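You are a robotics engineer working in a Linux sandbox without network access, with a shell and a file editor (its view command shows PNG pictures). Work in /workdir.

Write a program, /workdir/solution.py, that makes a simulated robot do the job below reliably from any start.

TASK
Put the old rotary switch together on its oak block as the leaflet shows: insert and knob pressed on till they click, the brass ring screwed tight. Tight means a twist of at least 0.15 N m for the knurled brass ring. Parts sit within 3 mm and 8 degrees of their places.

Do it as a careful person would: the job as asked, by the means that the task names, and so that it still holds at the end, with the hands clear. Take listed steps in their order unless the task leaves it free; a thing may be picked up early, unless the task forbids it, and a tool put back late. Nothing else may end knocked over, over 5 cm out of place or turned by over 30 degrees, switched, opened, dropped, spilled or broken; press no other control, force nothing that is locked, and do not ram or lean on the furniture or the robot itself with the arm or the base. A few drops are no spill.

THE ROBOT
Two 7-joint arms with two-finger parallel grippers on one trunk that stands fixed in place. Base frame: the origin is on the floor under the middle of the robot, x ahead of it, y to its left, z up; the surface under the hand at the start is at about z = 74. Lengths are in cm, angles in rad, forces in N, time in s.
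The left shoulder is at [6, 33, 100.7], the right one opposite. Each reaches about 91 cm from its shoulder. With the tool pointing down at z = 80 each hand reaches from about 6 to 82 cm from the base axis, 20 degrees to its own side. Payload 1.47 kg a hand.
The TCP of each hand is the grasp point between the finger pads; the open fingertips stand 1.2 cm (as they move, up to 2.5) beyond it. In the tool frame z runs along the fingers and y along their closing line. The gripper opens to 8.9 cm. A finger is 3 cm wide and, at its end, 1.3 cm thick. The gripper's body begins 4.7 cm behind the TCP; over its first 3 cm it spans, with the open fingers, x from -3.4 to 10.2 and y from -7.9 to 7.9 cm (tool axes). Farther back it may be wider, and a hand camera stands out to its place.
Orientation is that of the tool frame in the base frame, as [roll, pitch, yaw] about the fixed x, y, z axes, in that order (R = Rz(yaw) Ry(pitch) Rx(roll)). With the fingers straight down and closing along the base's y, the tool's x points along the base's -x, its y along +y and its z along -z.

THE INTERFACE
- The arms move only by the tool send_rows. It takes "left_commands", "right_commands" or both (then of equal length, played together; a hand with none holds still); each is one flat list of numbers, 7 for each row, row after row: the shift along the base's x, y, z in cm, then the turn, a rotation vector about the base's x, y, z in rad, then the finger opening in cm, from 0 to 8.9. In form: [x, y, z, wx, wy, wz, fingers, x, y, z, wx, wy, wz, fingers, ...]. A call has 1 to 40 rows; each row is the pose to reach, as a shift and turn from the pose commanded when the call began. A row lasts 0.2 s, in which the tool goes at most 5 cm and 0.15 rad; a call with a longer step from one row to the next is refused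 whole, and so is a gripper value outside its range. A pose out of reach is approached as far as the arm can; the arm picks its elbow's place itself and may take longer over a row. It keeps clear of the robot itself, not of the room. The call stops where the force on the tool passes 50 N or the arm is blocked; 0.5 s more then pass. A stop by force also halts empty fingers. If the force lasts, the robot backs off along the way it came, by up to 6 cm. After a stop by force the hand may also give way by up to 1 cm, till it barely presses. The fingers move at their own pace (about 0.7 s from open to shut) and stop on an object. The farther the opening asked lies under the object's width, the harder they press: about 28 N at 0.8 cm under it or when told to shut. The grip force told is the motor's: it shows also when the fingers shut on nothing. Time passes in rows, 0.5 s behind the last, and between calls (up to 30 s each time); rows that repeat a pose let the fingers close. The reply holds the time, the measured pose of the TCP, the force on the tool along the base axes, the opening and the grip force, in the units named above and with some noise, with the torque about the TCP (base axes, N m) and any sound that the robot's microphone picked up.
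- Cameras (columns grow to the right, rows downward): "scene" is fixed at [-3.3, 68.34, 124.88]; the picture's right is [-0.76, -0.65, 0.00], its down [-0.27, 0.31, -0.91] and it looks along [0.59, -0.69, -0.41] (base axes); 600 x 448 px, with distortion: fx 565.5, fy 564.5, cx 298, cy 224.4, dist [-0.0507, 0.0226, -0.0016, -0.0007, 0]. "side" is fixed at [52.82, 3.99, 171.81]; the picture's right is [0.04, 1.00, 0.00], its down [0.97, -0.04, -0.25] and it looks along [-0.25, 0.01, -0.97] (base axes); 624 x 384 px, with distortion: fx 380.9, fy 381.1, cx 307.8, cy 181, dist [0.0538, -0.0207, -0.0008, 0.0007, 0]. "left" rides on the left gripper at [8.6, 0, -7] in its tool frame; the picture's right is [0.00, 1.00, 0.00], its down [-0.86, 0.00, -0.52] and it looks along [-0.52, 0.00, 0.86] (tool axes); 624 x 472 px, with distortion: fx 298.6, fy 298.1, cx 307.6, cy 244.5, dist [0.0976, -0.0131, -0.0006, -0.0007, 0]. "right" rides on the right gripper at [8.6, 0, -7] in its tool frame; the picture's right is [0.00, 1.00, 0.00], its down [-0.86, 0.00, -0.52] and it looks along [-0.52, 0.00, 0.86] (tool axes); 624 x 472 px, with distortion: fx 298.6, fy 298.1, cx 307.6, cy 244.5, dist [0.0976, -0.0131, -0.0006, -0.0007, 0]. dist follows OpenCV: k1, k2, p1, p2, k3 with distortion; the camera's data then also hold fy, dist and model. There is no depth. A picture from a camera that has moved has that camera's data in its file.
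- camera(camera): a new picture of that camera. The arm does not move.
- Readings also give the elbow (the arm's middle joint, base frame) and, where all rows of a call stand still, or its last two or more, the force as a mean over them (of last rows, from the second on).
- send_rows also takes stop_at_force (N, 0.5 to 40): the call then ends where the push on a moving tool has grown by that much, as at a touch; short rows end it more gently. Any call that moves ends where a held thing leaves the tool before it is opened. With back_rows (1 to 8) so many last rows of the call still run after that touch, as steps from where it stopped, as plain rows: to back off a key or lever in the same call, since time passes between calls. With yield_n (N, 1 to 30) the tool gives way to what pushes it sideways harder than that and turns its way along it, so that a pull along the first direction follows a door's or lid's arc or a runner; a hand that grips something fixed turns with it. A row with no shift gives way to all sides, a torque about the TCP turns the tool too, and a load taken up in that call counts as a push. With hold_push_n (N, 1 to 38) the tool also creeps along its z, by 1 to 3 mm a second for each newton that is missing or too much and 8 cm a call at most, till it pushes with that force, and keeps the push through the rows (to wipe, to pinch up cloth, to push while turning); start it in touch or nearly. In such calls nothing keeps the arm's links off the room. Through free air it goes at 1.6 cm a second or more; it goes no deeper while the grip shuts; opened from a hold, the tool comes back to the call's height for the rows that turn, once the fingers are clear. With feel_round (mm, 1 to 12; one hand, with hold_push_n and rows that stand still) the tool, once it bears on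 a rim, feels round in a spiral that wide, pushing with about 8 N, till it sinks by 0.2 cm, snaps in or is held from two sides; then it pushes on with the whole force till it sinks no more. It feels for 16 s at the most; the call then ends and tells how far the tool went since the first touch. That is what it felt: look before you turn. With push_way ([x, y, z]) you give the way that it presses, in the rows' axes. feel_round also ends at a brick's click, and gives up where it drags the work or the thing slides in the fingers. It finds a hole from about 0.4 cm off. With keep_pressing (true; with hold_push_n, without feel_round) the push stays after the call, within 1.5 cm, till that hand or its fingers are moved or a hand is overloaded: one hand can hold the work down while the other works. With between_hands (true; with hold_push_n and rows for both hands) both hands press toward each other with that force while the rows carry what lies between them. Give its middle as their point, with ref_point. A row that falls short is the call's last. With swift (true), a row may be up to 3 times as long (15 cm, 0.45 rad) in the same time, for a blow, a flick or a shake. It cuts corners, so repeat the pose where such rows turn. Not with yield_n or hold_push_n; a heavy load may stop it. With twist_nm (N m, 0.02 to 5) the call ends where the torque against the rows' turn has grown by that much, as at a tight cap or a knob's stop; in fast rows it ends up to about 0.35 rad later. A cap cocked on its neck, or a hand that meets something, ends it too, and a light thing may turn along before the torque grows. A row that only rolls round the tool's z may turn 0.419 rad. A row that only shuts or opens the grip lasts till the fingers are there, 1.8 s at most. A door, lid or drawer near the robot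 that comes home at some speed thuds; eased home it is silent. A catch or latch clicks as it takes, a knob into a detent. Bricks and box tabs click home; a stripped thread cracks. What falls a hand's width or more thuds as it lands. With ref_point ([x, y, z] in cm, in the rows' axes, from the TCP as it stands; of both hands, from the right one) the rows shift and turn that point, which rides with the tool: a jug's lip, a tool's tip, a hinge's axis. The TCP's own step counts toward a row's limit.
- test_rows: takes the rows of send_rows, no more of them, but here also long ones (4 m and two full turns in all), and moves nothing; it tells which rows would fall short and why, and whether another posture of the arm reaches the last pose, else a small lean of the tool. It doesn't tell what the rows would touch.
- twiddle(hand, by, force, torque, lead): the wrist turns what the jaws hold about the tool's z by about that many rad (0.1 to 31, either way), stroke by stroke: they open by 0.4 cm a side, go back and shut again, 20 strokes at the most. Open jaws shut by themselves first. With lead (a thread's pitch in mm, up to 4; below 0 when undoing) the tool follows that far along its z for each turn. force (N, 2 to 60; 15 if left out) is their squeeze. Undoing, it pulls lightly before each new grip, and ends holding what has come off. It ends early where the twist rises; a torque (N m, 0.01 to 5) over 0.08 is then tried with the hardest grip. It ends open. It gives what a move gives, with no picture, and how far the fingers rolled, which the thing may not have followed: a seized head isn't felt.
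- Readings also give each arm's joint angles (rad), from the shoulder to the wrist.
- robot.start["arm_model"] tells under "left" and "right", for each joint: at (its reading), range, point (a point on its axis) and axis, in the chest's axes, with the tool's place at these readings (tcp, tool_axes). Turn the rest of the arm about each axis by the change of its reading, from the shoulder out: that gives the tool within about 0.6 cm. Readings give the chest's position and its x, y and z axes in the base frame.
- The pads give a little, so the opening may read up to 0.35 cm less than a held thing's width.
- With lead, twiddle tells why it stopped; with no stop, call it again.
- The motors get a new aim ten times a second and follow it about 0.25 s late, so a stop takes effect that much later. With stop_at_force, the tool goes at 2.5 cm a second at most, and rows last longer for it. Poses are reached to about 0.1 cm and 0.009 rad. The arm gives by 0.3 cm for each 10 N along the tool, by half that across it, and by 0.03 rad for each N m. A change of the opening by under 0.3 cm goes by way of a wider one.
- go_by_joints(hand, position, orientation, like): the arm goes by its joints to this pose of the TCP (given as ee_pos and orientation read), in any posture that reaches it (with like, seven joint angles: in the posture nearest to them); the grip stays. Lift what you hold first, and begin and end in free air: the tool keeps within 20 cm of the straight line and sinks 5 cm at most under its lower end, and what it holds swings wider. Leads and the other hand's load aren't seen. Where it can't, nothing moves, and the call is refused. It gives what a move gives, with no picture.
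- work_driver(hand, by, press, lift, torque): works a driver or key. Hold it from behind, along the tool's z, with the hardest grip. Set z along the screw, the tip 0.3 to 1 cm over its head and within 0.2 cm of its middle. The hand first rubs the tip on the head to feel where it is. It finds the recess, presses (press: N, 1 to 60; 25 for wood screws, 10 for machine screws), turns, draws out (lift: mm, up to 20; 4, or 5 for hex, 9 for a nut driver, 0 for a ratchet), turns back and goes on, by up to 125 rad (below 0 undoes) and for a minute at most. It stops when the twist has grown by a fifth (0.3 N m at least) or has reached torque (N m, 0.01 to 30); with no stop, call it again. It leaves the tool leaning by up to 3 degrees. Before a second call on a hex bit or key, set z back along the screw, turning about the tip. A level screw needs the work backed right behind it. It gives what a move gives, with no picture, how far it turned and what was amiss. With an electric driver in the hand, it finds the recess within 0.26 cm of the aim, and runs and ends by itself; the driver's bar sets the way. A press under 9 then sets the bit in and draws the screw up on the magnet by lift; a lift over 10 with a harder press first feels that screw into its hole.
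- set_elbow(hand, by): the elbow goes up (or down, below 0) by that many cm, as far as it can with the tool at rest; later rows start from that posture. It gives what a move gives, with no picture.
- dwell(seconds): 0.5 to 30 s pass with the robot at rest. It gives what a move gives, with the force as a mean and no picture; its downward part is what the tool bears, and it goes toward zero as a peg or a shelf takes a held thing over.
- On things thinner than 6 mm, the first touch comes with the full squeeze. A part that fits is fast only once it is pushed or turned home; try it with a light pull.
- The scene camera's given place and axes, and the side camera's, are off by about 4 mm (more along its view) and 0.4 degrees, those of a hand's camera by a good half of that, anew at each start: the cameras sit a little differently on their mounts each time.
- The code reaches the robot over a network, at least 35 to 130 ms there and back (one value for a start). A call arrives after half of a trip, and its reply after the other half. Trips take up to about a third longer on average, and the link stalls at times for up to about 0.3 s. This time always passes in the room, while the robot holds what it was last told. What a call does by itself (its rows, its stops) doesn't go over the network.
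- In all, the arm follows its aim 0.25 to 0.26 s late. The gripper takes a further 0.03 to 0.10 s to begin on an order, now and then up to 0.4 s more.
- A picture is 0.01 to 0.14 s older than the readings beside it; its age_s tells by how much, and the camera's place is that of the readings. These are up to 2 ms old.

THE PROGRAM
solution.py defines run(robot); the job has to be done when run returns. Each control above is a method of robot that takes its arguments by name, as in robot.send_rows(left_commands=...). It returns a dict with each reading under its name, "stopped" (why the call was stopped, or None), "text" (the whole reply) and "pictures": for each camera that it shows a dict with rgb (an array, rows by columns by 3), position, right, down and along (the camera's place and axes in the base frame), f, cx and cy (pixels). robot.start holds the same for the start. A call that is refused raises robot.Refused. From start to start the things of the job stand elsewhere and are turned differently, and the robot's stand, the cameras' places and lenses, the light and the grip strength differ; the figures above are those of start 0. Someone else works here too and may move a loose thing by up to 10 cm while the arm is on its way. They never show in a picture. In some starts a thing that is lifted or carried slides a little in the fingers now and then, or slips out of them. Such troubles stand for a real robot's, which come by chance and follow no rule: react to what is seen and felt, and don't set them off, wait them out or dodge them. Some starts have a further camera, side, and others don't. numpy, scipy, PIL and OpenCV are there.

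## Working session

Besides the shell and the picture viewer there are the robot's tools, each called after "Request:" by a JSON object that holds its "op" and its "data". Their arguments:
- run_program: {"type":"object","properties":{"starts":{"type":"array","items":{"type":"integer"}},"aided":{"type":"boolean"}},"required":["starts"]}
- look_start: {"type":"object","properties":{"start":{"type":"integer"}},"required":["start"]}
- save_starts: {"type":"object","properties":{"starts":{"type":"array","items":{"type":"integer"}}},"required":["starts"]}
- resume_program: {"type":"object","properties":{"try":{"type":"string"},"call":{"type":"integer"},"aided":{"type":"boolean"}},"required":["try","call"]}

Start 0 reads:
time: 0.0
left_ee_pos: [42.13, 19.18, 105.46]
left_orientation: [3.142, 0.0, 3.142]
left_contact_force: [0.4, -0.3, 0.9]
left_wrist_torque: [0.05, 0.0, 0.03]
left_opening: 8.85
left_grip_force: 0.0
left_joint angles: [0.674, -0.326, -0.262, 2.107, -0.086, 1.351, -2.697]
left_elbow: [3.23, 37.1, 130.12]
right_ee_pos: [37.43, -11.48, 107.03]
right_orientation: [-3.141, 0.0, 3.141]
right_contact_force: [0.5, -0.1, 0.1]
right_wrist_torque: [-0.01, -0.04, 0.01]
right_opening: 8.86
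right_grip_force: 0.0
right_joint angles: [0.831, -0.339, -0.192, 2.079, -0.065, 1.396, -2.48]
right_elbow: [3.47, -37.58, 130.09]
chest position: [-0.0, 0.0, 100.7]
chest axes: [[1.0, 0.0004, 0.0], [-0.0004, 1.0, 0.0], [0.0, 0.0, 1.0]]
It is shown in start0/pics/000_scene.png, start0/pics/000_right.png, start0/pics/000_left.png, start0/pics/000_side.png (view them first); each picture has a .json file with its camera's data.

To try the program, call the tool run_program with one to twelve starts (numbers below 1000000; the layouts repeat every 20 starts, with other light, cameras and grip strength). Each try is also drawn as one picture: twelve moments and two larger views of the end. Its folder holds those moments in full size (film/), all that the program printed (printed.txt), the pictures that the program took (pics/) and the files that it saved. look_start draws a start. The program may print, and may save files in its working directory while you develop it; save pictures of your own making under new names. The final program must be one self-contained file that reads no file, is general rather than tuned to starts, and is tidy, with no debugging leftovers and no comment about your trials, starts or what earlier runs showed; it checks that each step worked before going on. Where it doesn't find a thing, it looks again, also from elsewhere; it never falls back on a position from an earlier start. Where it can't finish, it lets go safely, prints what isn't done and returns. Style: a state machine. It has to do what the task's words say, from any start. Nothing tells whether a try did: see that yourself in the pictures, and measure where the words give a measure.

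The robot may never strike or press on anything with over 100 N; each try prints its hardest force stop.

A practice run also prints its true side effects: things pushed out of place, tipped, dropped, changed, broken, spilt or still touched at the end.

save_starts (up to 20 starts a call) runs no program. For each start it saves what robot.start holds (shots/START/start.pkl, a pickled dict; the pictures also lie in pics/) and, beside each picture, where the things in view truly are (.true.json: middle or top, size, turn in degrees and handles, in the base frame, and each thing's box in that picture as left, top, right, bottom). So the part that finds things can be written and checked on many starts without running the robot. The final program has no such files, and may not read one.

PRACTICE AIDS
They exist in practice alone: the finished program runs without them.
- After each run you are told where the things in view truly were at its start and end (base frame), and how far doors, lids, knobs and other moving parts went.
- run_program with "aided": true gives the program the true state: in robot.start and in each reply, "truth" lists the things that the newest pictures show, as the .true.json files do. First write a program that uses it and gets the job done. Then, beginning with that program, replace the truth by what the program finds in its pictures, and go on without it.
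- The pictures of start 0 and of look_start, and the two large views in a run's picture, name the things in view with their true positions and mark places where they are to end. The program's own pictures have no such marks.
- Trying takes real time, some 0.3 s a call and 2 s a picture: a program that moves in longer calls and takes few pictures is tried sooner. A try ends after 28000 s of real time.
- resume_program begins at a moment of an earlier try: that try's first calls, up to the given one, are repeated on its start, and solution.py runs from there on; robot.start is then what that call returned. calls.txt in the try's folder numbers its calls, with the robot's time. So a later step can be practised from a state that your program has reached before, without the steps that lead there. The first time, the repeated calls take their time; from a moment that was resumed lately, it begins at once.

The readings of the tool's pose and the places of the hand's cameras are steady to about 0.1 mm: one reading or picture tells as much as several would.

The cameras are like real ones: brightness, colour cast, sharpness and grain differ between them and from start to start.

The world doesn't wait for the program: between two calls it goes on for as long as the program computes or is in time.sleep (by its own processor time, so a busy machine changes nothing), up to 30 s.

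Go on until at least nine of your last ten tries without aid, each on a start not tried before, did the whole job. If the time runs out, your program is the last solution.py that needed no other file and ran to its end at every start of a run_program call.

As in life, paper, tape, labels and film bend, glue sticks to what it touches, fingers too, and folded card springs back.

```bash
cd /workdir; ls -laR . | head -60; cat start0/pics/*.json; nproc; free -g
```

```text
.:
total 16
drwxr-xr-x  4 agent agent 4096 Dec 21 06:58 .
drwxr-xr-x 22 root  root  4096 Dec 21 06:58 ..
drwxr-xr-x  2 agent agent 4096 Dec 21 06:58 pics
drwxr-xr-x  3 agent agent 4096 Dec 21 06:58 start0

./pics:
total 8
drwxr-xr-x 2 agent agent 4096 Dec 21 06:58 .
drwxr-xr-x 4 agent agent 4096 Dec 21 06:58 ..

./start0:
total 12
drwxr-xr-x 3 agent agent 4096 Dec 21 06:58 .
drwxr-xr-x 4 agent agent 4096 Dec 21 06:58 ..
drwxr-xr-x 2 agent agent 4096 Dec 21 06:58 pics

./start0/pics:
total 1276
drwxr-xr-x 2 agent agent   4096 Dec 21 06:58 .
drwxr-xr-x 3 agent agent   4096 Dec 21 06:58 ..
-rw-r--r-- 1 agent agent    270 Jan  1  1970 000_left.json
-rw-r--r-- 1 agent agent 330540 Jan  1  1970 000_left.png
-rw-r--r-- 1 agent agent    276 Jan  1  1970 000_right.json
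-rw-r--r-- 1 agent agent 333288 Jan  1  1970 000_right.png
-rw-r--r-- 1 agent agent    275 Jan  1  1970 000_scene.json
-rw-r--r-- 1 agent agent 317096 Jan  1  1970 000_scene.png
-rw-r--r-- 1 agent agent    272 Jan  1  1970 000_side.json
-rw-r--r-- 1 agent agent 294111 Jan  1  1970 000_side.png
{"position": [33.54, 19.25, 112.3], "right": [-0.0015, 1.0, -0.0009], "down": [0.8559, 0.0018, 0.5172], "along": [0.5172, 0.0, -0.8559], "f": 298.6, "cx": 307.6, "cy": 244.5, "fy": 298.1, "dist": [0.0976, -0.0131, -0.0006, -0.0007, 0], "model": "radial", "age_s": 0.117}{"position": [28.91, -11.41, 114.03], "right": [-0.0016, 1.0, -0.0017], "down": [0.8559, 0.0023, 0.5171], "along": [0.5171, -0.0006, -0.8559], "f": 298.6, "cx": 307.6, "cy": 244.5, "fy": 298.1, "dist": [0.0976, -0.0131, -0.0006, -0.0007, 0], "model": "radial", "age_s": 0.107}{"position": [-3.3, 68.34, 124.88], "right": [-0.7621, -0.6474, 0.0], "down": [-0.2669, 0.3142, -0.911], "along": [0.5898, -0.6943, -0.4123], "f": 565.5, "cx": 298.0, "cy": 224.4, "fy": 564.5, "dist": [-0.0507, 0.0226, -0.0016, -0.0007, 0], "model": "radial", "age_s": 0.109}{"position": [52.82, 3.99, 171.81], "right": [0.037, 0.9993, 0.0], "down": [0.9669, -0.0358, -0.2528], "along": [-0.2526, 0.0094, -0.9675], "f": 380.9, "cx": 307.8, "cy": 181.0, "fy": 381.1, "dist": [0.0538, -0.0207, -0.0008, 0.0007, 0], "model": "radial", "age_s": 0.116}2
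               total        used        free      shared  buff/cache   available
Mem:               3           0           3           0           0           3
Swap:              0           0           0
```

View /workdir/start0/pics/000_scene.png

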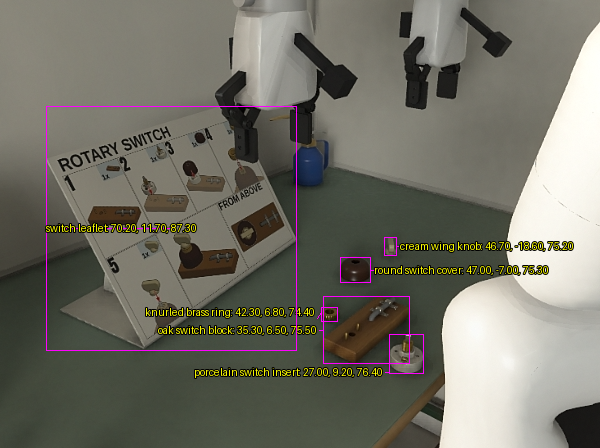

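View /workdir/start0/pics/000_right.png

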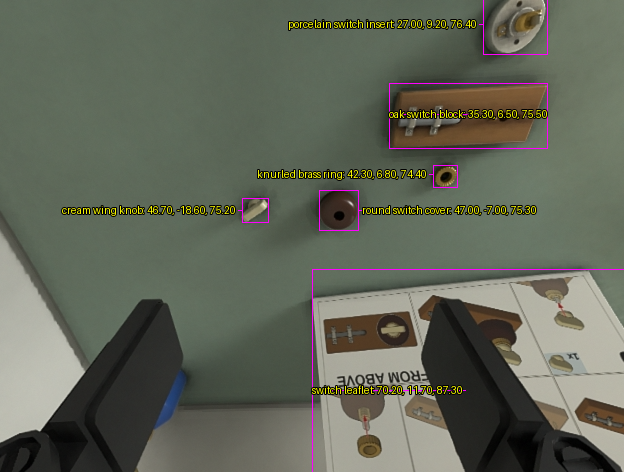

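View /workdir/start0/pics/000_left.png

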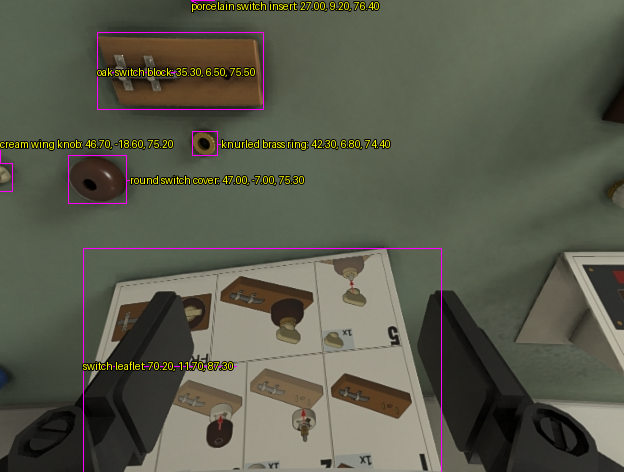

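View /workdir/start0/pics/000_side.png

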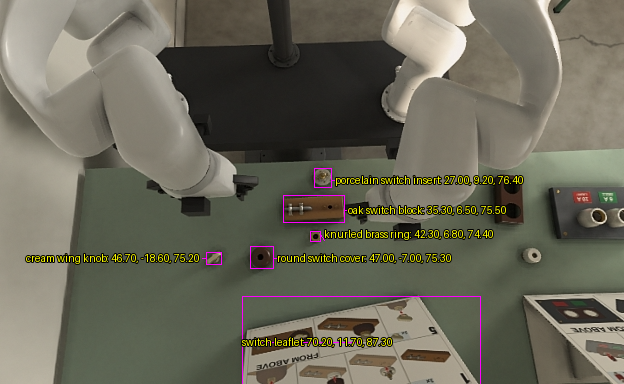

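Request:
{"op": "save_starts", "data": {"starts": [0,1,2,3,4,5,6,7,8,9,10,11,12,13,14,15,16,17,18,19]}}

```text
shots/0: start.pkl, pics/000_scene.true.json, pics/000_right.true.json, pics/000_left.true.json, pics/000_side.true.json
shots/1: start.pkl, pics/000_scene.true.json, pics/000_right.true.json, pics/000_left.true.json, pics/000_side.true.json
shots/2: start.pkl, pics/000_scene.true.json, pics/000_right.true.json, pics/000_left.true.json, pics/000_side.true.json
shots/3: start.pkl, pics/000_scene.true.json, pics/000_right.true.json, pics/000_left.true.json, pics/000_side.true.json
shots/4: start.pkl, pics/000_scene.true.json, pics/000_right.true.json, pics/000_left.true.json, pics/000_side.true.json
shots/5: start.pkl, pics/000_scene.true.json, pics/000_right.true.json, pics/000_left.true.json, pics/000_side.true.json
shots/6: start.pkl, pics/000_scene.true.json, pics/000_right.true.json, pics/000_left.true.json, pics/000_side.true.json
shots/7: start.pkl, pics/000_scene.true.json, pics/000_right.true.json, pics/000_left.true.json, pics/000_side.true.json
shots/8: start.pkl, pics/000_scene.true.json, pics/000_right.true.json, pics/000_left.true.json, pics/000_side.true.json
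shots/9: start.pkl, pics/000_scene.true.json, pics/000_right.true.json, pics/000_left.true.json, pics/000_side.true.json
shots/10: start.pkl, pics/000_scene.true.json, pics/000_right.true.json, pics/000_left.true.json, pics/000_side.true.json
shots/11: start.pkl, pics/000_scene.true.json, pics/000_right.true.json, pics/000_left.true.json, pics/000_side.true.json
shots/12: start.pkl, pics/000_scene.true.json, pics/000_right.true.json, pics/000_left.true.json, pics/000_side.true.json
shots/13: start.pkl, pics/000_scene.true.json, pics/000_right.true.json, pics/000_left.true.json, pics/000_side.true.json
shots/14: start.pkl, pics/000_scene.true.json, pics/000_right.true.json, pics/000_left.true.json, pics/000_side.true.json
shots/15: start.pkl, pics/000_scene.true.json, pics/000_right.true.json, pics/000_left.true.json, pics/000_side.true.json
shots/16: start.pkl, pics/000_scene.true.json, pics/000_right.true.json, pics/000_left.true.json, pics/000_side.true.json
shots/17: start.pkl, pics/000_scene.true.json, pics/000_right.true.json, pics/000_left.true.json, pics/000_side.true.json
shots/18: start.pkl, pics/000_scene.true.json, pics/000_right.true.json, pics/000_left.true.json, pics/000_side.true.json
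shots/19: start.pkl, pics/000_scene.true.json, pics/000_right.true.json, pics/000_left.true.json, pics/000_side.true.json
```

```bash
cd /workdir; ls shots shots/0 shots/0/pics; cat shots/0/pics/000_scene.true.json; python3 -c "
import pickle
d=pickle.load(open('shots/0/start.pkl','rb'))
for k,v in d.items():
    if k!='pictures': print(k,repr(v))
    else:
        for c,p in v.items(): print(c,{a:b for a,b in p.items() if a!='rgb'})
"; python3 -V; pip list 2>/dev/null
```

```text
shots:
0
1
10
11
12
13
14
15
16
17
18
19
2
3
4
5
6
7
8
9

shots/0:
pics
start.pkl

shots/0/pics:
000_left.json
000_left.png
000_left.true.json
000_right.json
000_right.png
000_right.true.json
000_scene.json
000_scene.png
000_scene.true.json
000_side.json
000_side.png
000_side.true.json
{"time_s": 0.0, "things": [{"name": "oak switch block", "centre": [35.3, 6.5, 75.5], "size": [15.4, 5.8, 3.1], "yaw": -89.0, "tilt": 0, "foot_top_z": [74.0, 77.1], "box": [323, 296, 409, 363]}, {"name": "round switch cover", "centre": [47.0, -7.0, 75.3], "size": [5.4, 5.4, 2.7], "yaw": -103.0, "tilt": 0, "foot_top_z": [74.0, 76.7], "box": [340, 257, 370, 282]}, {"name": "porcelain switch insert", "centre": [27.0, 9.2, 76.4], "size": [4.6, 4.6, 4.9], "yaw": 18.0, "tilt": 0, "foot_top_z": [74.0, 78.9], "box": [389, 334, 423, 373]}, {"name": "knurled brass ring", "centre": [42.3, 6.8, 74.4], "size": [2.6, 2.6, 0.9], "yaw": -22.0, "tilt": 0, "foot_top_z": [74.0, 74.9], "box": [321, 307, 337, 321]}, {"name": "cream wing knob", "centre": [46.7, -18.6, 75.2], "size": [4.0, 2.2, 2.5], "yaw": 126.0, "tilt": 0, "foot_top_z": [74.0, 76.5], "box": [384, 237, 396, 255]}, {"name": "switch leaflet", "centre": [70.2, 11.7, 87.3], "size": [42.0, 19.3, 26.5], "yaw": -81.0, "tilt": 0, "foot_top_z": [74.0, 100.5], "box": [46, 106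, 296, 350]}]}stopped None
text 'time: 0.0\nleft_ee_pos: [42.13, 19.18, 105.46]\nleft_orientation: [3.142, 0.0, 3.142]\nleft_contact_force: [0.4, -0.3, 0.9]\nleft_wrist_torque: [0.05, 0.0, 0.03]\nleft_opening: 8.85\nleft_grip_force: 0.0\nleft_joint angles: [0.674, -0.326, -0.262, 2.107, -0.086, 1.351, -2.697]\nleft_elbow: [3.23, 37.1, 130.12]\nright_ee_pos: [37.43, -11.48, 107.03]\nright_orientation: [-3.141, 0.0, 3.141]\nright_contact_force: [0.5, -0.1, 0.1]\nright_wrist_torque: [-0.01, -0.04, 0.01]\nright_opening: 8.86\nright_grip_force: 0.0\nright_joint angles: [0.831, -0.339, -0.192, 2.079, -0.065, 1.396, -2.48]\nright_elbow: [3.47, -37.58, 130.09]\nchest position: [-0.0, 0.0, 100.7]\nchest axes: [[1.0, 0.0004, 0.0], [-0.0004, 1.0, 0.0], [0.0, 0.0, 1.0]]'
time 0.0
left_ee_pos [42.13, 19.18, 105.46]
left_orientation [3.142, 0.0, 3.142]
left_contact_force [0.4, -0.3, 0.9]
left_wrist_torque [0.05, 0.0, 0.03]
left_opening 8.85
left_grip_force 0.0
left_joint angles [0.674, -0.326, -0.262, 2.107, -0.086, 1.351, -2.697]
left_elbow [3.23, 37.1, 130.12]
right_ee_pos [37.43, -11.48, 107.03]
right_orientation [-3.141, 0.0, 3.141]
right_contact_force [0.5, -0.1, 0.1]
right_wrist_torque [-0.01, -0.04, 0.01]
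right_opening 8.86
right_grip_force 0.0
right_joint angles [0.831, -0.339, -0.192, 2.079, -0.065, 1.396, -2.48]
right_elbow [3.47, -37.58, 130.09]
chest position [-0.0, 0.0, 100.7]
chest axes [[1.0, 0.0004, 0.0], [-0.0004, 1.0, 0.0], [0.0, 0.0, 1.0]]
scene {'position': array([ -3.3 ,  68.34, 124.88]), 'right': array([-0.7621, -0.6474,  0.    ]), 'down': array([-0.2669,  0.3142, -0.911 ]), 'along': array([ 0.5898, -0.6943, -0.4123]), 'f': 565.5, 'cx': 298.0, 'cy': 224.4, 'fy': 564.5, 'dist': array([-0.0507,  0.0226, -0.0016, -0.0007,  0.    ]), 'model': 'radial', 'age_s': 0.109}
right {'position': array([ 28.91, -11.41, 114.03]), 'right': array([-0.0016,  1.    , -0.0017]), 'down': array([0.8559, 0.0023, 0.5171]), 'along': array([ 5.171e-01, -6.000e-04, -8.559e-01]), 'f': 298.6, 'cx': 307.6, 'cy': 244.5, 'fy': 298.1, 'dist': array([ 0.0976, -0.0131, -0.0006, -0.0007,  0.    ]), 'model': 'radial', 'age_s': 0.107}
left {'position': array([ 33.54,  19.25, 112.3 ]), 'right': array([-1.5e-03,  1.0e+00, -9.0e-04]), 'down': array([0.8559, 0.0018, 0.5172]), 'along': array([ 0.5172,  0.    , -0.8559]), 'f': 298.6, 'cx': 307.6, 'cy': 244.5, 'fy': 298.1, 'dist': array([ 0.0976, -0.0131, -0.0006, -0.0007,  0.    ]), 'model': 'radial', 'age_s': 0.117}
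side {'position': array([ 52.82,   3.99, 171.81]), 'right': array([0.037 , 0.9993, 0.    ]), 'down': array([ 0.9669, -0.0358, -0.2528]), 'along': array([-0.2526,  0.0094, -0.9675]), 'f': 380.9, 'cx': 307.8, 'cy': 181.0, 'fy': 381.1, 'dist': array([ 0.0538, -0.0207, -0.0008,  0.0007,  0.    ]), 'model': 'radial', 'age_s': 0.116}
arm_model {'left': {'at': [0.6744, -0.32585, -0.26215, 2.10731, -0.08517, 1.35054, -2.69706], 'range': [[-3.05433, 3.05433], [-2.02458, 2.05949], [-3.05433, 3.05433], [-0.05236, 3.15905], [-3.05433, 3.05433], [-1.65806, 3.10669], [-3.05433, 3.05433]], 'point': [[6.0, 33.0, 0.0], [6.0, 33.0, 0.0], [-1.33, 38.86, 27.76], [3.27, 36.92, 29.38], [35.26, 22.43, 29.43], [35.26, 22.43, 29.43], [42.12, 19.16, 19.74]], 'axis': [[0.0, 0.0, -1.0], [0.6244, 0.7811, 0.0], [0.2501, -0.1999, -0.9474], [0.4113, 0.9077, -0.083], [-0.8812, 0.4193, 0.2184], [0.4297, 0.903, 0.0], [-0.0001, 0.0, 1.0]], 'slides': [False, False, False, False, False, False, False], 'tcp': [42.13, 19.17, 4.76], 'tool_axes': [[-1.0, -0.0004, -0.0001], [-0.0004, 1.0, 0.0], [0.0001, 0.0, -1.0]]}, 'right': {'at': [0.83095, -0.33859, -0.19181, 2.07851, -0.0644, 1.39644, -2.48099], 'range': [[-3.05433, 3.05433], [-2.02458, 2.05949], [-3.05433, 3.05433], [-0.05236, 3.15905], [-3.05433, 3.05433], [-1.65806, 3.10669], [-3.05433, 3.05433]], 'point': [[6.0, -33.0, 0.0], [6.0, -33.0, 0.0], [-0.56, -40.19, 27.64], [3.45, -37.27, 29.35], [31.45, -16.14, 31.02], [31.45, -16.14, 31.02], [37.45, -11.47, 21.32]], 'axis': [[0.0, 0.0, 1.0], [-0.7385, 0.6742, 0.0], [-0.224, -0.2453, 0.9432], [-0.6038, 0.7946, 0.0633], [0.7774, 0.6046, -0.1736], [-0.6139, 0.7894, 0.0], [-0.0001, -0.0001, -1.0]], 'slides': [False, False, False, False, False, False, False], 'tcp': [37.44, -11.47, 6.34], 'tool_axes': [[-1.0, -0.0003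, 0.0001], [-0.0003, 1.0, -0.0001], [-0.0001, -0.0001, -1.0]]}}
Python 3.13.15
```

```bash
cd /workdir; python3 -c "
import pickle,json,glob
import numpy as np, cv2, scipy, PIL
print(cv2.__version__, np.__version__, scipy.__version__)
for s in range(20):
    d=pickle.load(open(f'shots/{s}/start.pkl','rb'))
    print(s,d['left_ee_pos'],d['right_ee_pos'],d['left_orientation'],d['right_orientation'],d['chest position'],[k for k in ['scene','side','left','right'] if k in d or k in d.get('pictures',{})], 'pictures' in d)
    T={}
    for f in glob.glob(f'shots/{s}/pics/*.true.json'):
        for t in json.load(open(f))['things']: T[t['name']]=t
    for n,t in sorted(T.items()): print('    ',n,t['centre'],t['size'],t['yaw'],t['tilt'],t['foot_top_z'], {k:v for k,v in t.items() if k not in ('name','centre','size','yaw','tilt','foot_top_z','box')})
"; python3 -c "import torch" ; python3 -c "import sklearn"; python3 -c "import mujoco"; python3 -c "import matplotlib"; which gcc g++
```

```text
4.12.0 2.3.5 1.16.1
0 [42.13, 19.18, 105.46] [37.43, -11.48, 107.03] [3.142, 0.0, 3.142] [-3.141, 0.0, 3.141] [-0.0, 0.0, 100.7] ['scene', 'side', 'left', 'right'] True
     cream wing knob [46.7, -18.6, 75.2] [4.0, 2.2, 2.5] 126.0 0 [74.0, 76.5] {}
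     knurled brass ring [42.3, 6.8, 74.4] [2.6, 2.6, 0.9] -22.0 0 [74.0, 74.9] {}
     oak switch block [35.3, 6.5, 75.5] [15.4, 5.8, 3.1] -89.0 0 [74.0, 77.1] {}
     porcelain switch insert [27.0, 9.2, 76.4] [4.6, 4.6, 4.9] 18.0 0 [74.0, 78.9] {}
     round switch cover [47.0, -7.0, 75.3] [5.4, 5.4, 2.7] -103.0 0 [74.0, 76.7] {}
     switch leaflet [70.2, 11.7, 87.3] [42.0, 19.3, 26.5] -81.0 0 [74.0, 100.5] {}
1 [45.18, 9.98, 103.0] [37.85, -26.63, 106.52] [3.141, 0.0, -3.141] [-3.142, 0.0, -3.142] [0.01, 0.01, 100.73] ['scene', 'side', 'left', 'right'] True
     cream wing knob [30.9, -14.9, 75.2] [4.0, 2.2, 2.5] 178.0 0 [74.0, 76.5] {}
     knurled brass ring [30.0, 0.0, 74.4] [2.6, 2.6, 0.9] 71.0 0 [74.0, 74.9] {}
     oak switch block [42.5, -4.0, 75.5] [15.4, 5.8, 3.1] -29.0 0 [74.0, 77.1] {}
     porcelain switch insert [38.7, 8.3, 76.4] [4.6, 4.6, 4.9] -94.0 0 [74.0, 78.9] {}
     round switch cover [41.9, -17.8, 75.3] [5.4, 5.4, 2.7] -92.0 0 [74.0, 76.7] {}
     switch leaflet [68.9, 8.2, 87.3] [42.0, 19.3, 26.5] -94.0 0 [74.0, 100.5] {}
2 [35.44, 16.66, 109.16] [45.06, -21.22, 99.02] [3.142, 0.0, -3.141] [-3.141, 0.0, -3.141] [-0.01, 0.0, 100.69] ['scene', 'side', 'left', 'right'] True
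     cream wing knob [37.7, 2.4, 75.2] [4.0, 2.2, 2.5] -109.0 0 [74.0, 76.5] {}
     knurled brass ring [50.5, 21.0, 74.4] [2.6, 2.6, 0.9] -42.0 0 [74.0, 74.9] {}
     oak switch block [51.5, 5.6, 75.5] [15.4, 5.8, 3.1] 68.0 0 [74.0, 77.1] {}
     porcelain switch insert [39.6, -7.5, 76.4] [4.6, 4.6, 4.9] 20.0 0 [74.0, 78.9] {}
     round switch cover [45.4, -19.7, 75.3] [5.4, 5.4, 2.7] 96.0 0 [74.0, 76.7] {}
     switch leaflet [77.4, -6.1, 87.3] [42.0, 19.3, 26.5] -80.0 0 [74.0, 100.5] {}
3 [56.53, 33.98, 99.89] [36.59, -13.98, 109.02] [3.141, 0.002, -3.14] [-3.141, 0.0, -3.141] [0.01, -0.01, 100.68] ['scene', 'side', 'left', 'right'] True
     cream wing knob [37.6, -15.4, 75.2] [4.0, 2.2, 2.5] -56.0 0 [74.0, 76.5] {}
     knurled brass ring [31.3, 29.7, 74.4] [2.6, 2.6, 0.9] -167.0 0 [74.0, 74.9] {}
     oak switch block [51.4, -7.1, 75.5] [15.4, 5.8, 3.1] -14.0 0 [74.0, 77.1] {}
     porcelain fuse cap [54.0, 59.0, 75.6] [3.4, 3.4, 3.3] 90.0 0 [74.0, 77.3] {}
     porcelain switch insert [58.6, 24.4, 76.4] [4.6, 4.6, 4.9] 143.0 0 [74.0, 78.9] {}
     round switch cover [56.9, 6.7, 75.3] [5.4, 5.4, 2.7] 157.0 0 [74.0, 76.7] {}
     switch leaflet [75.4, 7.6, 87.3] [42.0, 19.3, 26.5] -88.0 0 [74.0, 100.5] {}
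     two-hole fuse cover [40.0, 56.0, 75.8] [12.2, 5.4, 3.6] -8.0 0 [74.0, 77.6] {}
4 [49.56, 2.06, 108.19] [40.67, -33.68, 109.11] [-3.142, 0.0, -3.141] [-3.141, 0.0, -3.142] [0.0, -0.01, 100.71] ['scene', 'side', 'left', 'right'] True
     cream wing knob [41.4, -16.6, 75.2] [4.0, 2.2, 2.5] 142.0 0 [74.0, 76.5] {}
     knurled brass ring [36.3, 6.7, 74.4] [2.6, 2.6, 0.9] 171.0 0 [74.0, 74.9] {}
     oak switch block [53.2, -14.9, 75.5] [15.4, 5.8, 3.1] -80.0 0 [74.0, 77.1] {}
     porcelain switch insert [36.2, -7.8, 76.4] [4.6, 4.6, 4.9] -18.0 0 [74.0, 78.9] {}
     round switch cover [42.0, -36.2, 75.3] [5.4, 5.4, 2.7] -94.0 0 [74.0, 76.7] {}
     switch leaflet [72.8, -8.0, 87.3] [42.0, 19.3, 26.5] -100.0 0 [74.0, 100.5] {}
5 [38.98, 3.73, 109.15] [43.58, -30.08, 103.07] [-3.142, 0.0, 3.141] [3.141, 0.0, -3.141] [0.01, 0.01, 100.71] ['scene', 'side', 'left', 'right'] True
     cream wing knob [39.9, -10.0, 75.2] [4.0, 2.2, 2.5] -92.0 0 [74.0, 76.5] {}
     knurled brass ring [49.9, -24.6, 74.4] [2.6, 2.6, 0.9] -104.0 0 [74.0, 74.9] {}
     oak switch block [31.6, -6.4, 75.5] [15.4, 5.8, 3.1] -83.0 0 [74.0, 77.1] {}
     porcelain switch insert [40.5, -0.9, 76.4] [4.6, 4.6, 4.9] 131.0 0 [74.0, 78.9] {}
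     round switch cover [33.4, -22.8, 75.3] [5.4, 5.4, 2.7] -30.0 0 [74.0, 76.7] {}
     switch leaflet [64.1, 1.0, 87.3] [42.0, 19.3, 26.5] -93.0 0 [74.0, 100.5] {}
6 [38.58, 6.68, 108.82] [37.94, -26.46, 108.89] [-3.14, 0.002, 3.141] [-3.141, 0.0, -3.14] [-0.01, -0.02, 100.71] ['scene', 'side', 'left', 'right'] True
     cream wing knob [53.0, -24.1, 75.2] [4.0, 2.2, 2.5] -178.0 0 [74.0, 76.5] {}
     knurled brass ring [51.7, -17.2, 74.4] [2.6, 2.6, 0.9] 51.0 0 [74.0, 74.9] {}
     oak switch block [40.6, -6.4, 75.5] [15.4, 5.8, 3.1] 101.0 0 [74.0, 77.1] {}
     porcelain switch insert [52.1, 5.0, 76.4] [4.6, 4.6, 4.9] 90.0 0 [74.0, 78.9] {}
     round switch cover [44.7, -26.3, 75.3] [5.4, 5.4, 2.7] -176.0 0 [74.0, 76.7] {}
     switch leaflet [69.2, -21.2, 87.3] [42.0, 19.3, 26.5] -83.0 0 [74.0, 100.5] {}
7 [45.24, 9.75, 100.04] [47.82, -34.3, 101.59] [3.141, 0.0, -3.141] [-3.142, 0.0, 3.142] [-0.0, 0.0, 100.71] ['scene', 'side', 'left', 'right'] True
     cream wing knob [31.3, -1.5, 75.2] [4.0, 2.2, 2.5] -6.0 0 [74.0, 76.5] {}
     knurled brass ring [52.1, 4.0, 74.4] [2.6, 2.6, 0.9] 2.0 0 [74.0, 74.9] {}
     oak switch block [47.7, -9.1, 75.5] [15.4, 5.8, 3.1] 65.0 0 [74.0, 77.1] {}
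     porcelain switch insert [41.4, 6.0, 76.4] [4.6, 4.6, 4.9] -90.0 0 [74.0, 78.9] {}
     round switch cover [46.6, -24.7, 75.3] [5.4, 5.4, 2.7] -19.0 0 [74.0, 76.7] {}
     switch leaflet [73.2, 5.9, 87.3] [42.0, 19.3, 26.5] -94.0 0 [74.0, 100.5] {}
     two-hole fuse cover [40.0, 46.0, 75.8] [12.2, 5.4, 3.6] -8.0 0 [74.0, 77.6] {}
8 [43.82, 14.85, 103.06] [41.73, -20.05, 102.33] [-3.142, 0.0, -3.142] [-3.141, 0.0, 3.141] [-0.0, 0.01, 100.68] ['scene', 'side', 'left', 'right'] True
     cream wing knob [38.7, 0.2, 75.2] [4.0, 2.2, 2.5] -114.0 0 [74.0, 76.5] {}
     knurled brass ring [57.4, 21.6, 74.4] [2.6, 2.6, 0.9] -32.0 0 [74.0, 74.9] {}
     oak switch block [38.9, -19.6, 75.5] [15.4, 5.8, 3.1] 52.0 0 [74.0, 77.1] {}
     porcelain switch insert [38.3, 13.8, 76.4] [4.6, 4.6, 4.9] -161.0 0 [74.0, 78.9] {}
     round switch cover [46.6, 1.2, 75.3] [5.4, 5.4, 2.7] 136.0 0 [74.0, 76.7] {}
     switch leaflet [72.6, 8.3, 87.3] [42.0, 19.3, 26.5] -87.0 0 [74.0, 100.5] {}
9 [41.99, 19.47, 102.09] [41.17, -21.17, 103.48] [3.142, 0.0, -3.141] [3.141, 0.002, 3.142] [0.0, -0.01, 100.72] ['scene', 'side', 'left', 'right'] True
     cream wing knob [30.7, -0.3, 75.2] [4.0, 2.2, 2.5] 97.0 0 [74.0, 76.5] {}
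     knurled brass ring [31.4, -11.6, 74.4] [2.6, 2.6, 0.9] -177.0 0 [74.0, 74.9] {}
     oak switch block [53.3, 4.1, 75.5] [15.4, 5.8, 3.1] -139.0 0 [74.0, 77.1] {}
     porcelain fuse cap [54.0, 54.0, 75.6] [3.4, 3.4, 3.3] 90.0 0 [74.0, 77.3] {}
     porcelain switch insert [37.2, 3.8, 76.4] [4.6, 4.6, 4.9] 124.0 0 [74.0, 78.9] {}
     round switch cover [39.1, -5.8, 75.3] [5.4, 5.4, 2.7] -75.0 0 [74.0, 76.7] {}
     switch leaflet [74.5, -8.2, 87.3] [42.0, 19.3, 26.5] -95.0 0 [74.0, 100.5] {}
     two-hole fuse cover [40.0, 51.0, 75.8] [12.2, 5.4, 3.6] -8.0 0 [74.0, 77.6] {}
10 [49.81, 7.94, 107.63] [36.5, -28.49, 108.63] [-3.142, 0.0, -3.141] [-3.142, 0.0, 3.141] [0.0, 0.01, 100.7] ['scene', 'side', 'left', 'right'] True
     cream wing knob [52.2, -18.3, 75.2] [4.0, 2.2, 2.5] 146.0 0 [74.0, 76.5] {}
     knurled brass ring [44.9, -18.7, 74.4] [2.6, 2.6, 0.9] 39.0 0 [74.0, 74.9] {}
     oak switch block [35.2, -3.7, 75.5] [15.4, 5.8, 3.1] 163.0 0 [74.0, 77.1] {}
     porcelain switch insert [52.9, 12.6, 76.4] [4.6, 4.6, 4.9] 77.0 0 [74.0, 78.9] {}
     round switch cover [28.5, -18.2, 75.3] [5.4, 5.4, 2.7] 52.0 0 [74.0, 76.7] {}
     switch leaflet [71.0, -4.8, 87.3] [42.0, 19.3, 26.5] -86.0 0 [74.0, 100.5] {}
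11 [38.94, -4.31, 109.15] [38.79, -41.3, 105.07] [3.142, 0.0, -3.141] [3.142, 0.0, 3.142] [0.02, 0.0, 100.69] ['scene', 'side', 'left', 'right'] True
     cream wing knob [66.2, -32.2, 75.2] [4.0, 2.2, 2.5] 37.0 0 [74.0, 76.5] {}
     knurled brass ring [47.9, -7.2, 74.4] [2.6, 2.6, 0.9] 8.0 0 [74.0, 74.9] {}
     oak switch block [39.4, -37.8, 75.5] [15.4, 5.8, 3.1] -130.0 0 [74.0, 77.1] {}
     porcelain switch insert [41.6, -15.6, 76.4] [4.6, 4.6, 4.9] -44.0 0 [74.0, 78.9] {}
     round switch cover [53.1, -19.1, 75.3] [5.4, 5.4, 2.7] -27.0 0 [74.0, 76.7] {}
     switch leaflet [73.1, -3.1, 87.3] [42.0, 19.3, 26.5] -98.0 0 [74.0, 100.5] {}
12 [38.57, 6.74, 105.32] [45.5, -38.42, 99.7] [3.142, 0.0, -3.141] [3.142, 0.0, -3.141] [-0.02, -0.01, 100.68] ['scene', 'side', 'left', 'right'] True
     cream wing knob [52.2, -5.6, 75.2] [4.0, 2.2, 2.5] 131.0 0 [74.0, 76.5] {}
     knurled brass ring [58.0, -4.3, 74.4] [2.6, 2.6, 0.9] -102.0 0 [74.0, 74.9] {}
     oak switch block [41.3, -16.4, 75.5] [15.4, 5.8, 3.1] 61.0 0 [74.0, 77.1] {}
     porcelain switch insert [55.4, -13.4, 76.4] [4.6, 4.6, 4.9] 7.0 0 [74.0, 78.9] {}
     round switch cover [48.2, -33.2, 75.3] [5.4, 5.4, 2.7] 60.0 0 [74.0, 76.7] {}
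     switch leaflet [75.0, -6.9, 87.3] [42.0, 19.3, 26.5] -92.0 0 [74.0, 100.5] {}
13 [41.75, 19.93, 106.77] [37.95, -9.65, 106.71] [3.142, 0.0, -3.141] [3.142, 0.0, 3.141] [-0.0, 0.01, 100.69] ['scene', 'side', 'left', 'right'] True
     cream wing knob [53.0, -13.3, 75.2] [4.0, 2.2, 2.5] -33.0 0 [74.0, 76.5] {}
     knurled brass ring [30.4, 11.0, 74.4] [2.6, 2.6, 0.9] -23.0 0 [74.0, 74.9] {}
     oak switch block [42.9, 10.8, 75.5] [15.4, 5.8, 3.1] 121.0 0 [74.0, 77.1] {}
     porcelain switch insert [56.1, 10.8, 76.4] [4.6, 4.6, 4.9] -43.0 0 [74.0, 78.9] {}
     round switch cover [34.2, -13.9, 75.3] [5.4, 5.4, 2.7] -86.0 0 [74.0, 76.7] {}
     switch leaflet [75.9, 9.1, 87.3] [42.0, 19.3, 26.5] -76.0 0 [74.0, 100.5] {}
14 [46.26, -1.15, 105.99] [43.01, -47.49, 102.48] [3.142, 0.0, -3.141] [3.142, 0.0, -3.142] [0.0, -0.01, 100.68] ['scene', 'side', 'left', 'right'] True
     cream wing knob [40.1, -19.0, 75.2] [4.0, 2.2, 2.5] 10.0 0 [74.0, 76.5] {}
     knurled brass ring [37.3, -10.4, 74.4] [2.6, 2.6, 0.9] 154.0 0 [74.0, 74.9] {}
     oak switch block [34.7, -40.1, 75.5] [15.4, 5.8, 3.1] 1.0 0 [74.0, 77.1] {}
     porcelain switch insert [32.1, 10.1, 76.4] [4.6, 4.6, 4.9] 77.0 0 [74.0, 78.9] {}
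     round switch cover [27.9, -28.7, 75.3] [5.4, 5.4, 2.7] 146.0 0 [74.0, 76.7] {}
     switch leaflet [63.5, -16.6, 87.3] [42.0, 19.3, 26.5] -75.0 0 [74.0, 100.5] {}
15 [38.57, 25.56, 108.35] [38.33, -7.95, 106.83] [3.141, 0.002, -3.141] [3.141, 0.0, -3.142] [-0.01, -0.01, 100.7] ['scene', 'side', 'left', 'right'] True
     cream wing knob [35.4, -12.1, 75.2] [4.0, 2.2, 2.5] -101.0 0 [74.0, 76.5] {}
     knurled brass ring [26.1, 15.3, 74.4] [2.6, 2.6, 0.9] -115.0 0 [74.0, 74.9] {}
     oak switch block [43.5, 20.3, 75.5] [15.4, 5.8, 3.1] -145.0 0 [74.0, 77.1] {}
     porcelain switch insert [28.7, -0.9, 76.4] [4.6, 4.6, 4.9] 119.0 0 [74.0, 78.9] {}
     round switch cover [50.5, 0.1, 75.3] [5.4, 5.4, 2.7] -108.0 0 [74.0, 76.7] {}
     switch leaflet [70.0, 2.9, 87.3] [42.0, 19.3, 26.5] -90.0 0 [74.0, 100.5] {}
     two-hole fuse cover [35.0, 56.0, 75.8] [12.2, 5.4, 3.6] -8.0 0 [74.0, 77.6] {}
16 [42.68, 17.88, 102.88] [36.93, -13.01, 107.4] [-3.141, 0.0, 3.141] [-3.141, 0.0, -3.141] [0.0, -0.0, 100.7] ['scene', 'side', 'left', 'right'] True
     cream wing knob [42.1, -11.0, 75.2] [4.0, 2.2, 2.5] 124.0 0 [74.0, 76.5] {}
     knurled brass ring [32.2, 13.0, 74.4] [2.6, 2.6, 0.9] 149.0 0 [74.0, 74.9] {}
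     oak switch block [33.1, 1.2, 75.5] [15.4, 5.8, 3.1] -99.0 0 [74.0, 77.1] {}
     porcelain fuse cap [49.0, 49.0, 75.6] [3.4, 3.4, 3.3] 90.0 0 [74.0, 77.3] {}
     porcelain switch insert [47.3, 8.0, 76.4] [4.6, 4.6, 4.9] 35.0 0 [74.0, 78.9] {}
     round switch cover [38.1, -18.9, 75.3] [5.4, 5.4, 2.7] -172.0 0 [74.0, 76.7] {}
     switch leaflet [69.9, -1.0, 87.3] [42.0, 19.3, 26.5] -83.0 0 [74.0, 100.5] {}
     two-hole fuse cover [35.0, 46.0, 75.8] [12.2, 5.4, 3.6] -8.0 0 [74.0, 77.6] {}
17 [38.68, 6.16, 107.99] [35.79, -29.32, 109.14] [-3.14, 0.002, -3.142] [3.142, 0.002, -3.141] [0.0, 0.0, 100.7] ['scene', 'side', 'left', 'right'] True
     cream wing knob [39.1, -8.2, 75.2] [4.0, 2.2, 2.5] 145.0 0 [74.0, 76.5] {}
     knurled brass ring [39.1, 6.5, 74.4] [2.6, 2.6, 0.9] 97.0 0 [74.0, 74.9] {}
     oak switch block [54.5, -13.3, 75.5] [15.4, 5.8, 3.1] -26.0 0 [74.0, 77.1] {}
     porcelain switch insert [53.0, 3.7, 76.4] [4.6, 4.6, 4.9] -1.0 0 [74.0, 78.9] {}
     round switch cover [39.6, -32.5, 75.3] [5.4, 5.4, 2.7] -102.0 0 [74.0, 76.7] {}
18 [44.22, 13.64, 103.61] [42.31, -18.79, 106.96] [3.141, 0.0, -3.14] [-3.142, 0.0, 3.141] [0.01, 0.02, 100.72] ['scene', 'side', 'left', 'right'] True
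     cream wing knob [47.5, 8.3, 75.2] [4.0, 2.2, 2.5] 3.0 0 [74.0, 76.5] {}
     knurled brass ring [35.0, 7.9, 74.4] [2.6, 2.6, 0.9] 155.0 0 [74.0, 74.9] {}
     oak switch block [43.5, -15.7, 75.5] [15.4, 5.8, 3.1] 73.0 0 [74.0, 77.1] {}
     porcelain switch insert [37.5, 23.5, 76.4] [4.6, 4.6, 4.9] 135.0 0 [74.0, 78.9] {}
     round switch cover [31.7, -15.2, 75.3] [5.4, 5.4, 2.7] 77.0 0 [74.0, 76.7] {}
     switch leaflet [69.5, -2.7, 87.3] [42.0, 19.3, 26.5] -94.0 0 [74.0, 100.5] {}
19 [44.58, 12.42, 98.6] [46.2, -24.69, 98.44] [-3.141, 0.0, 3.142] [-3.141, 0.0, -3.142] [0.01, -0.0, 100.69] ['scene', 'side', 'left', 'right'] True
     cream wing knob [32.3, -14.5, 75.2] [4.0, 2.2, 2.5] 156.0 0 [74.0, 76.5] {}
     knurled brass ring [56.2, -13.0, 74.4] [2.6, 2.6, 0.9] 71.0 0 [74.0, 74.9] {}
     oak switch block [43.6, -5.2, 75.5] [15.4, 5.8, 3.1] -84.0 0 [74.0, 77.1] {}
     porcelain fuse cap [54.0, 49.0, 75.6] [3.4, 3.4, 3.3] 90.0 0 [74.0, 77.3] {}
     porcelain switch insert [42.1, 11.8, 76.4] [4.6, 4.6, 4.9] -132.0 0 [74.0, 78.9] {}
     round switch cover [53.0, -3.5, 75.3] [5.4, 5.4, 2.7] 0.0 0 [74.0, 76.7] {}
     switch leaflet [73.2, -10.6, 87.3] [42.0, 19.3, 26.5] -90.0 0 [74.0, 100.5] {}
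     two-hole fuse cover [40.0, 46.0, 75.8] [12.2, 5.4, 3.6] -8.0 0 [74.0, 77.6] {}Traceback (most recent call last):
  File "<string>", line 1, in <module>
    import torch
ModuleNotFoundError: No module named 'torch'
Traceback (most recent call last):
  File "<string>", line 1, in <module>
    import sklearn
ModuleNotFoundError: No module named 'sklearn'
Traceback (most recent call last):
  File "<string>", line 1, in <module>
    import matplotlib
ModuleNotFoundError: No module named 'matplotlib'
which: no gcc in (/usr/local/sbin:/usr/local/bin:/usr/sbin:/usr/bin:/sbin:/bin)
which: no g++ in (/usr/local/sbin:/usr/local/bin:/usr/sbin:/usr/bin:/sbin:/bin)
```

```bash
cd /workdir; mkdir -p tmp; cat > mont.py <<'E'
import sys,cv2,numpy as np
def mont(ims,cols,w=None):
    H=max(i.shape[0] for i in ims);W=max(i.shape[1] for i in ims)
    rows=(len(ims)+cols-1)//cols
    o=np.zeros((rows*H,cols*W,3),np.uint8)
    for k,i in enumerate(ims):
        if i.ndim==2:i=cv2.cvtColor(i,cv2.COLOR_GRAY2BGR)
        o[k//cols*H:k//cols*H+i.shape[0],k%cols*W:k%cols*W+i.shape[1]]=i
    if w: o=cv2.resize(o,(w,int(o.shape[0]*w/o.shape[1])),interpolation=cv2.INTER_AREA)
    return o
if __name__=='__main__':
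    cv2.imwrite(sys.argv[1],mont([cv2.imread(f) for f in sys.argv[3:]],int(sys.argv[2])))
E
python3 mont.py tmp/m1.png 3 shots/{1,2,3,4,5,6,7,8,9}/pics/000_scene.png
python3 mont.py tmp/m2.png 3 shots/{1,2,3,4,5,6,7,8,9}/pics/000_right.png
```

```text
(no output)
```

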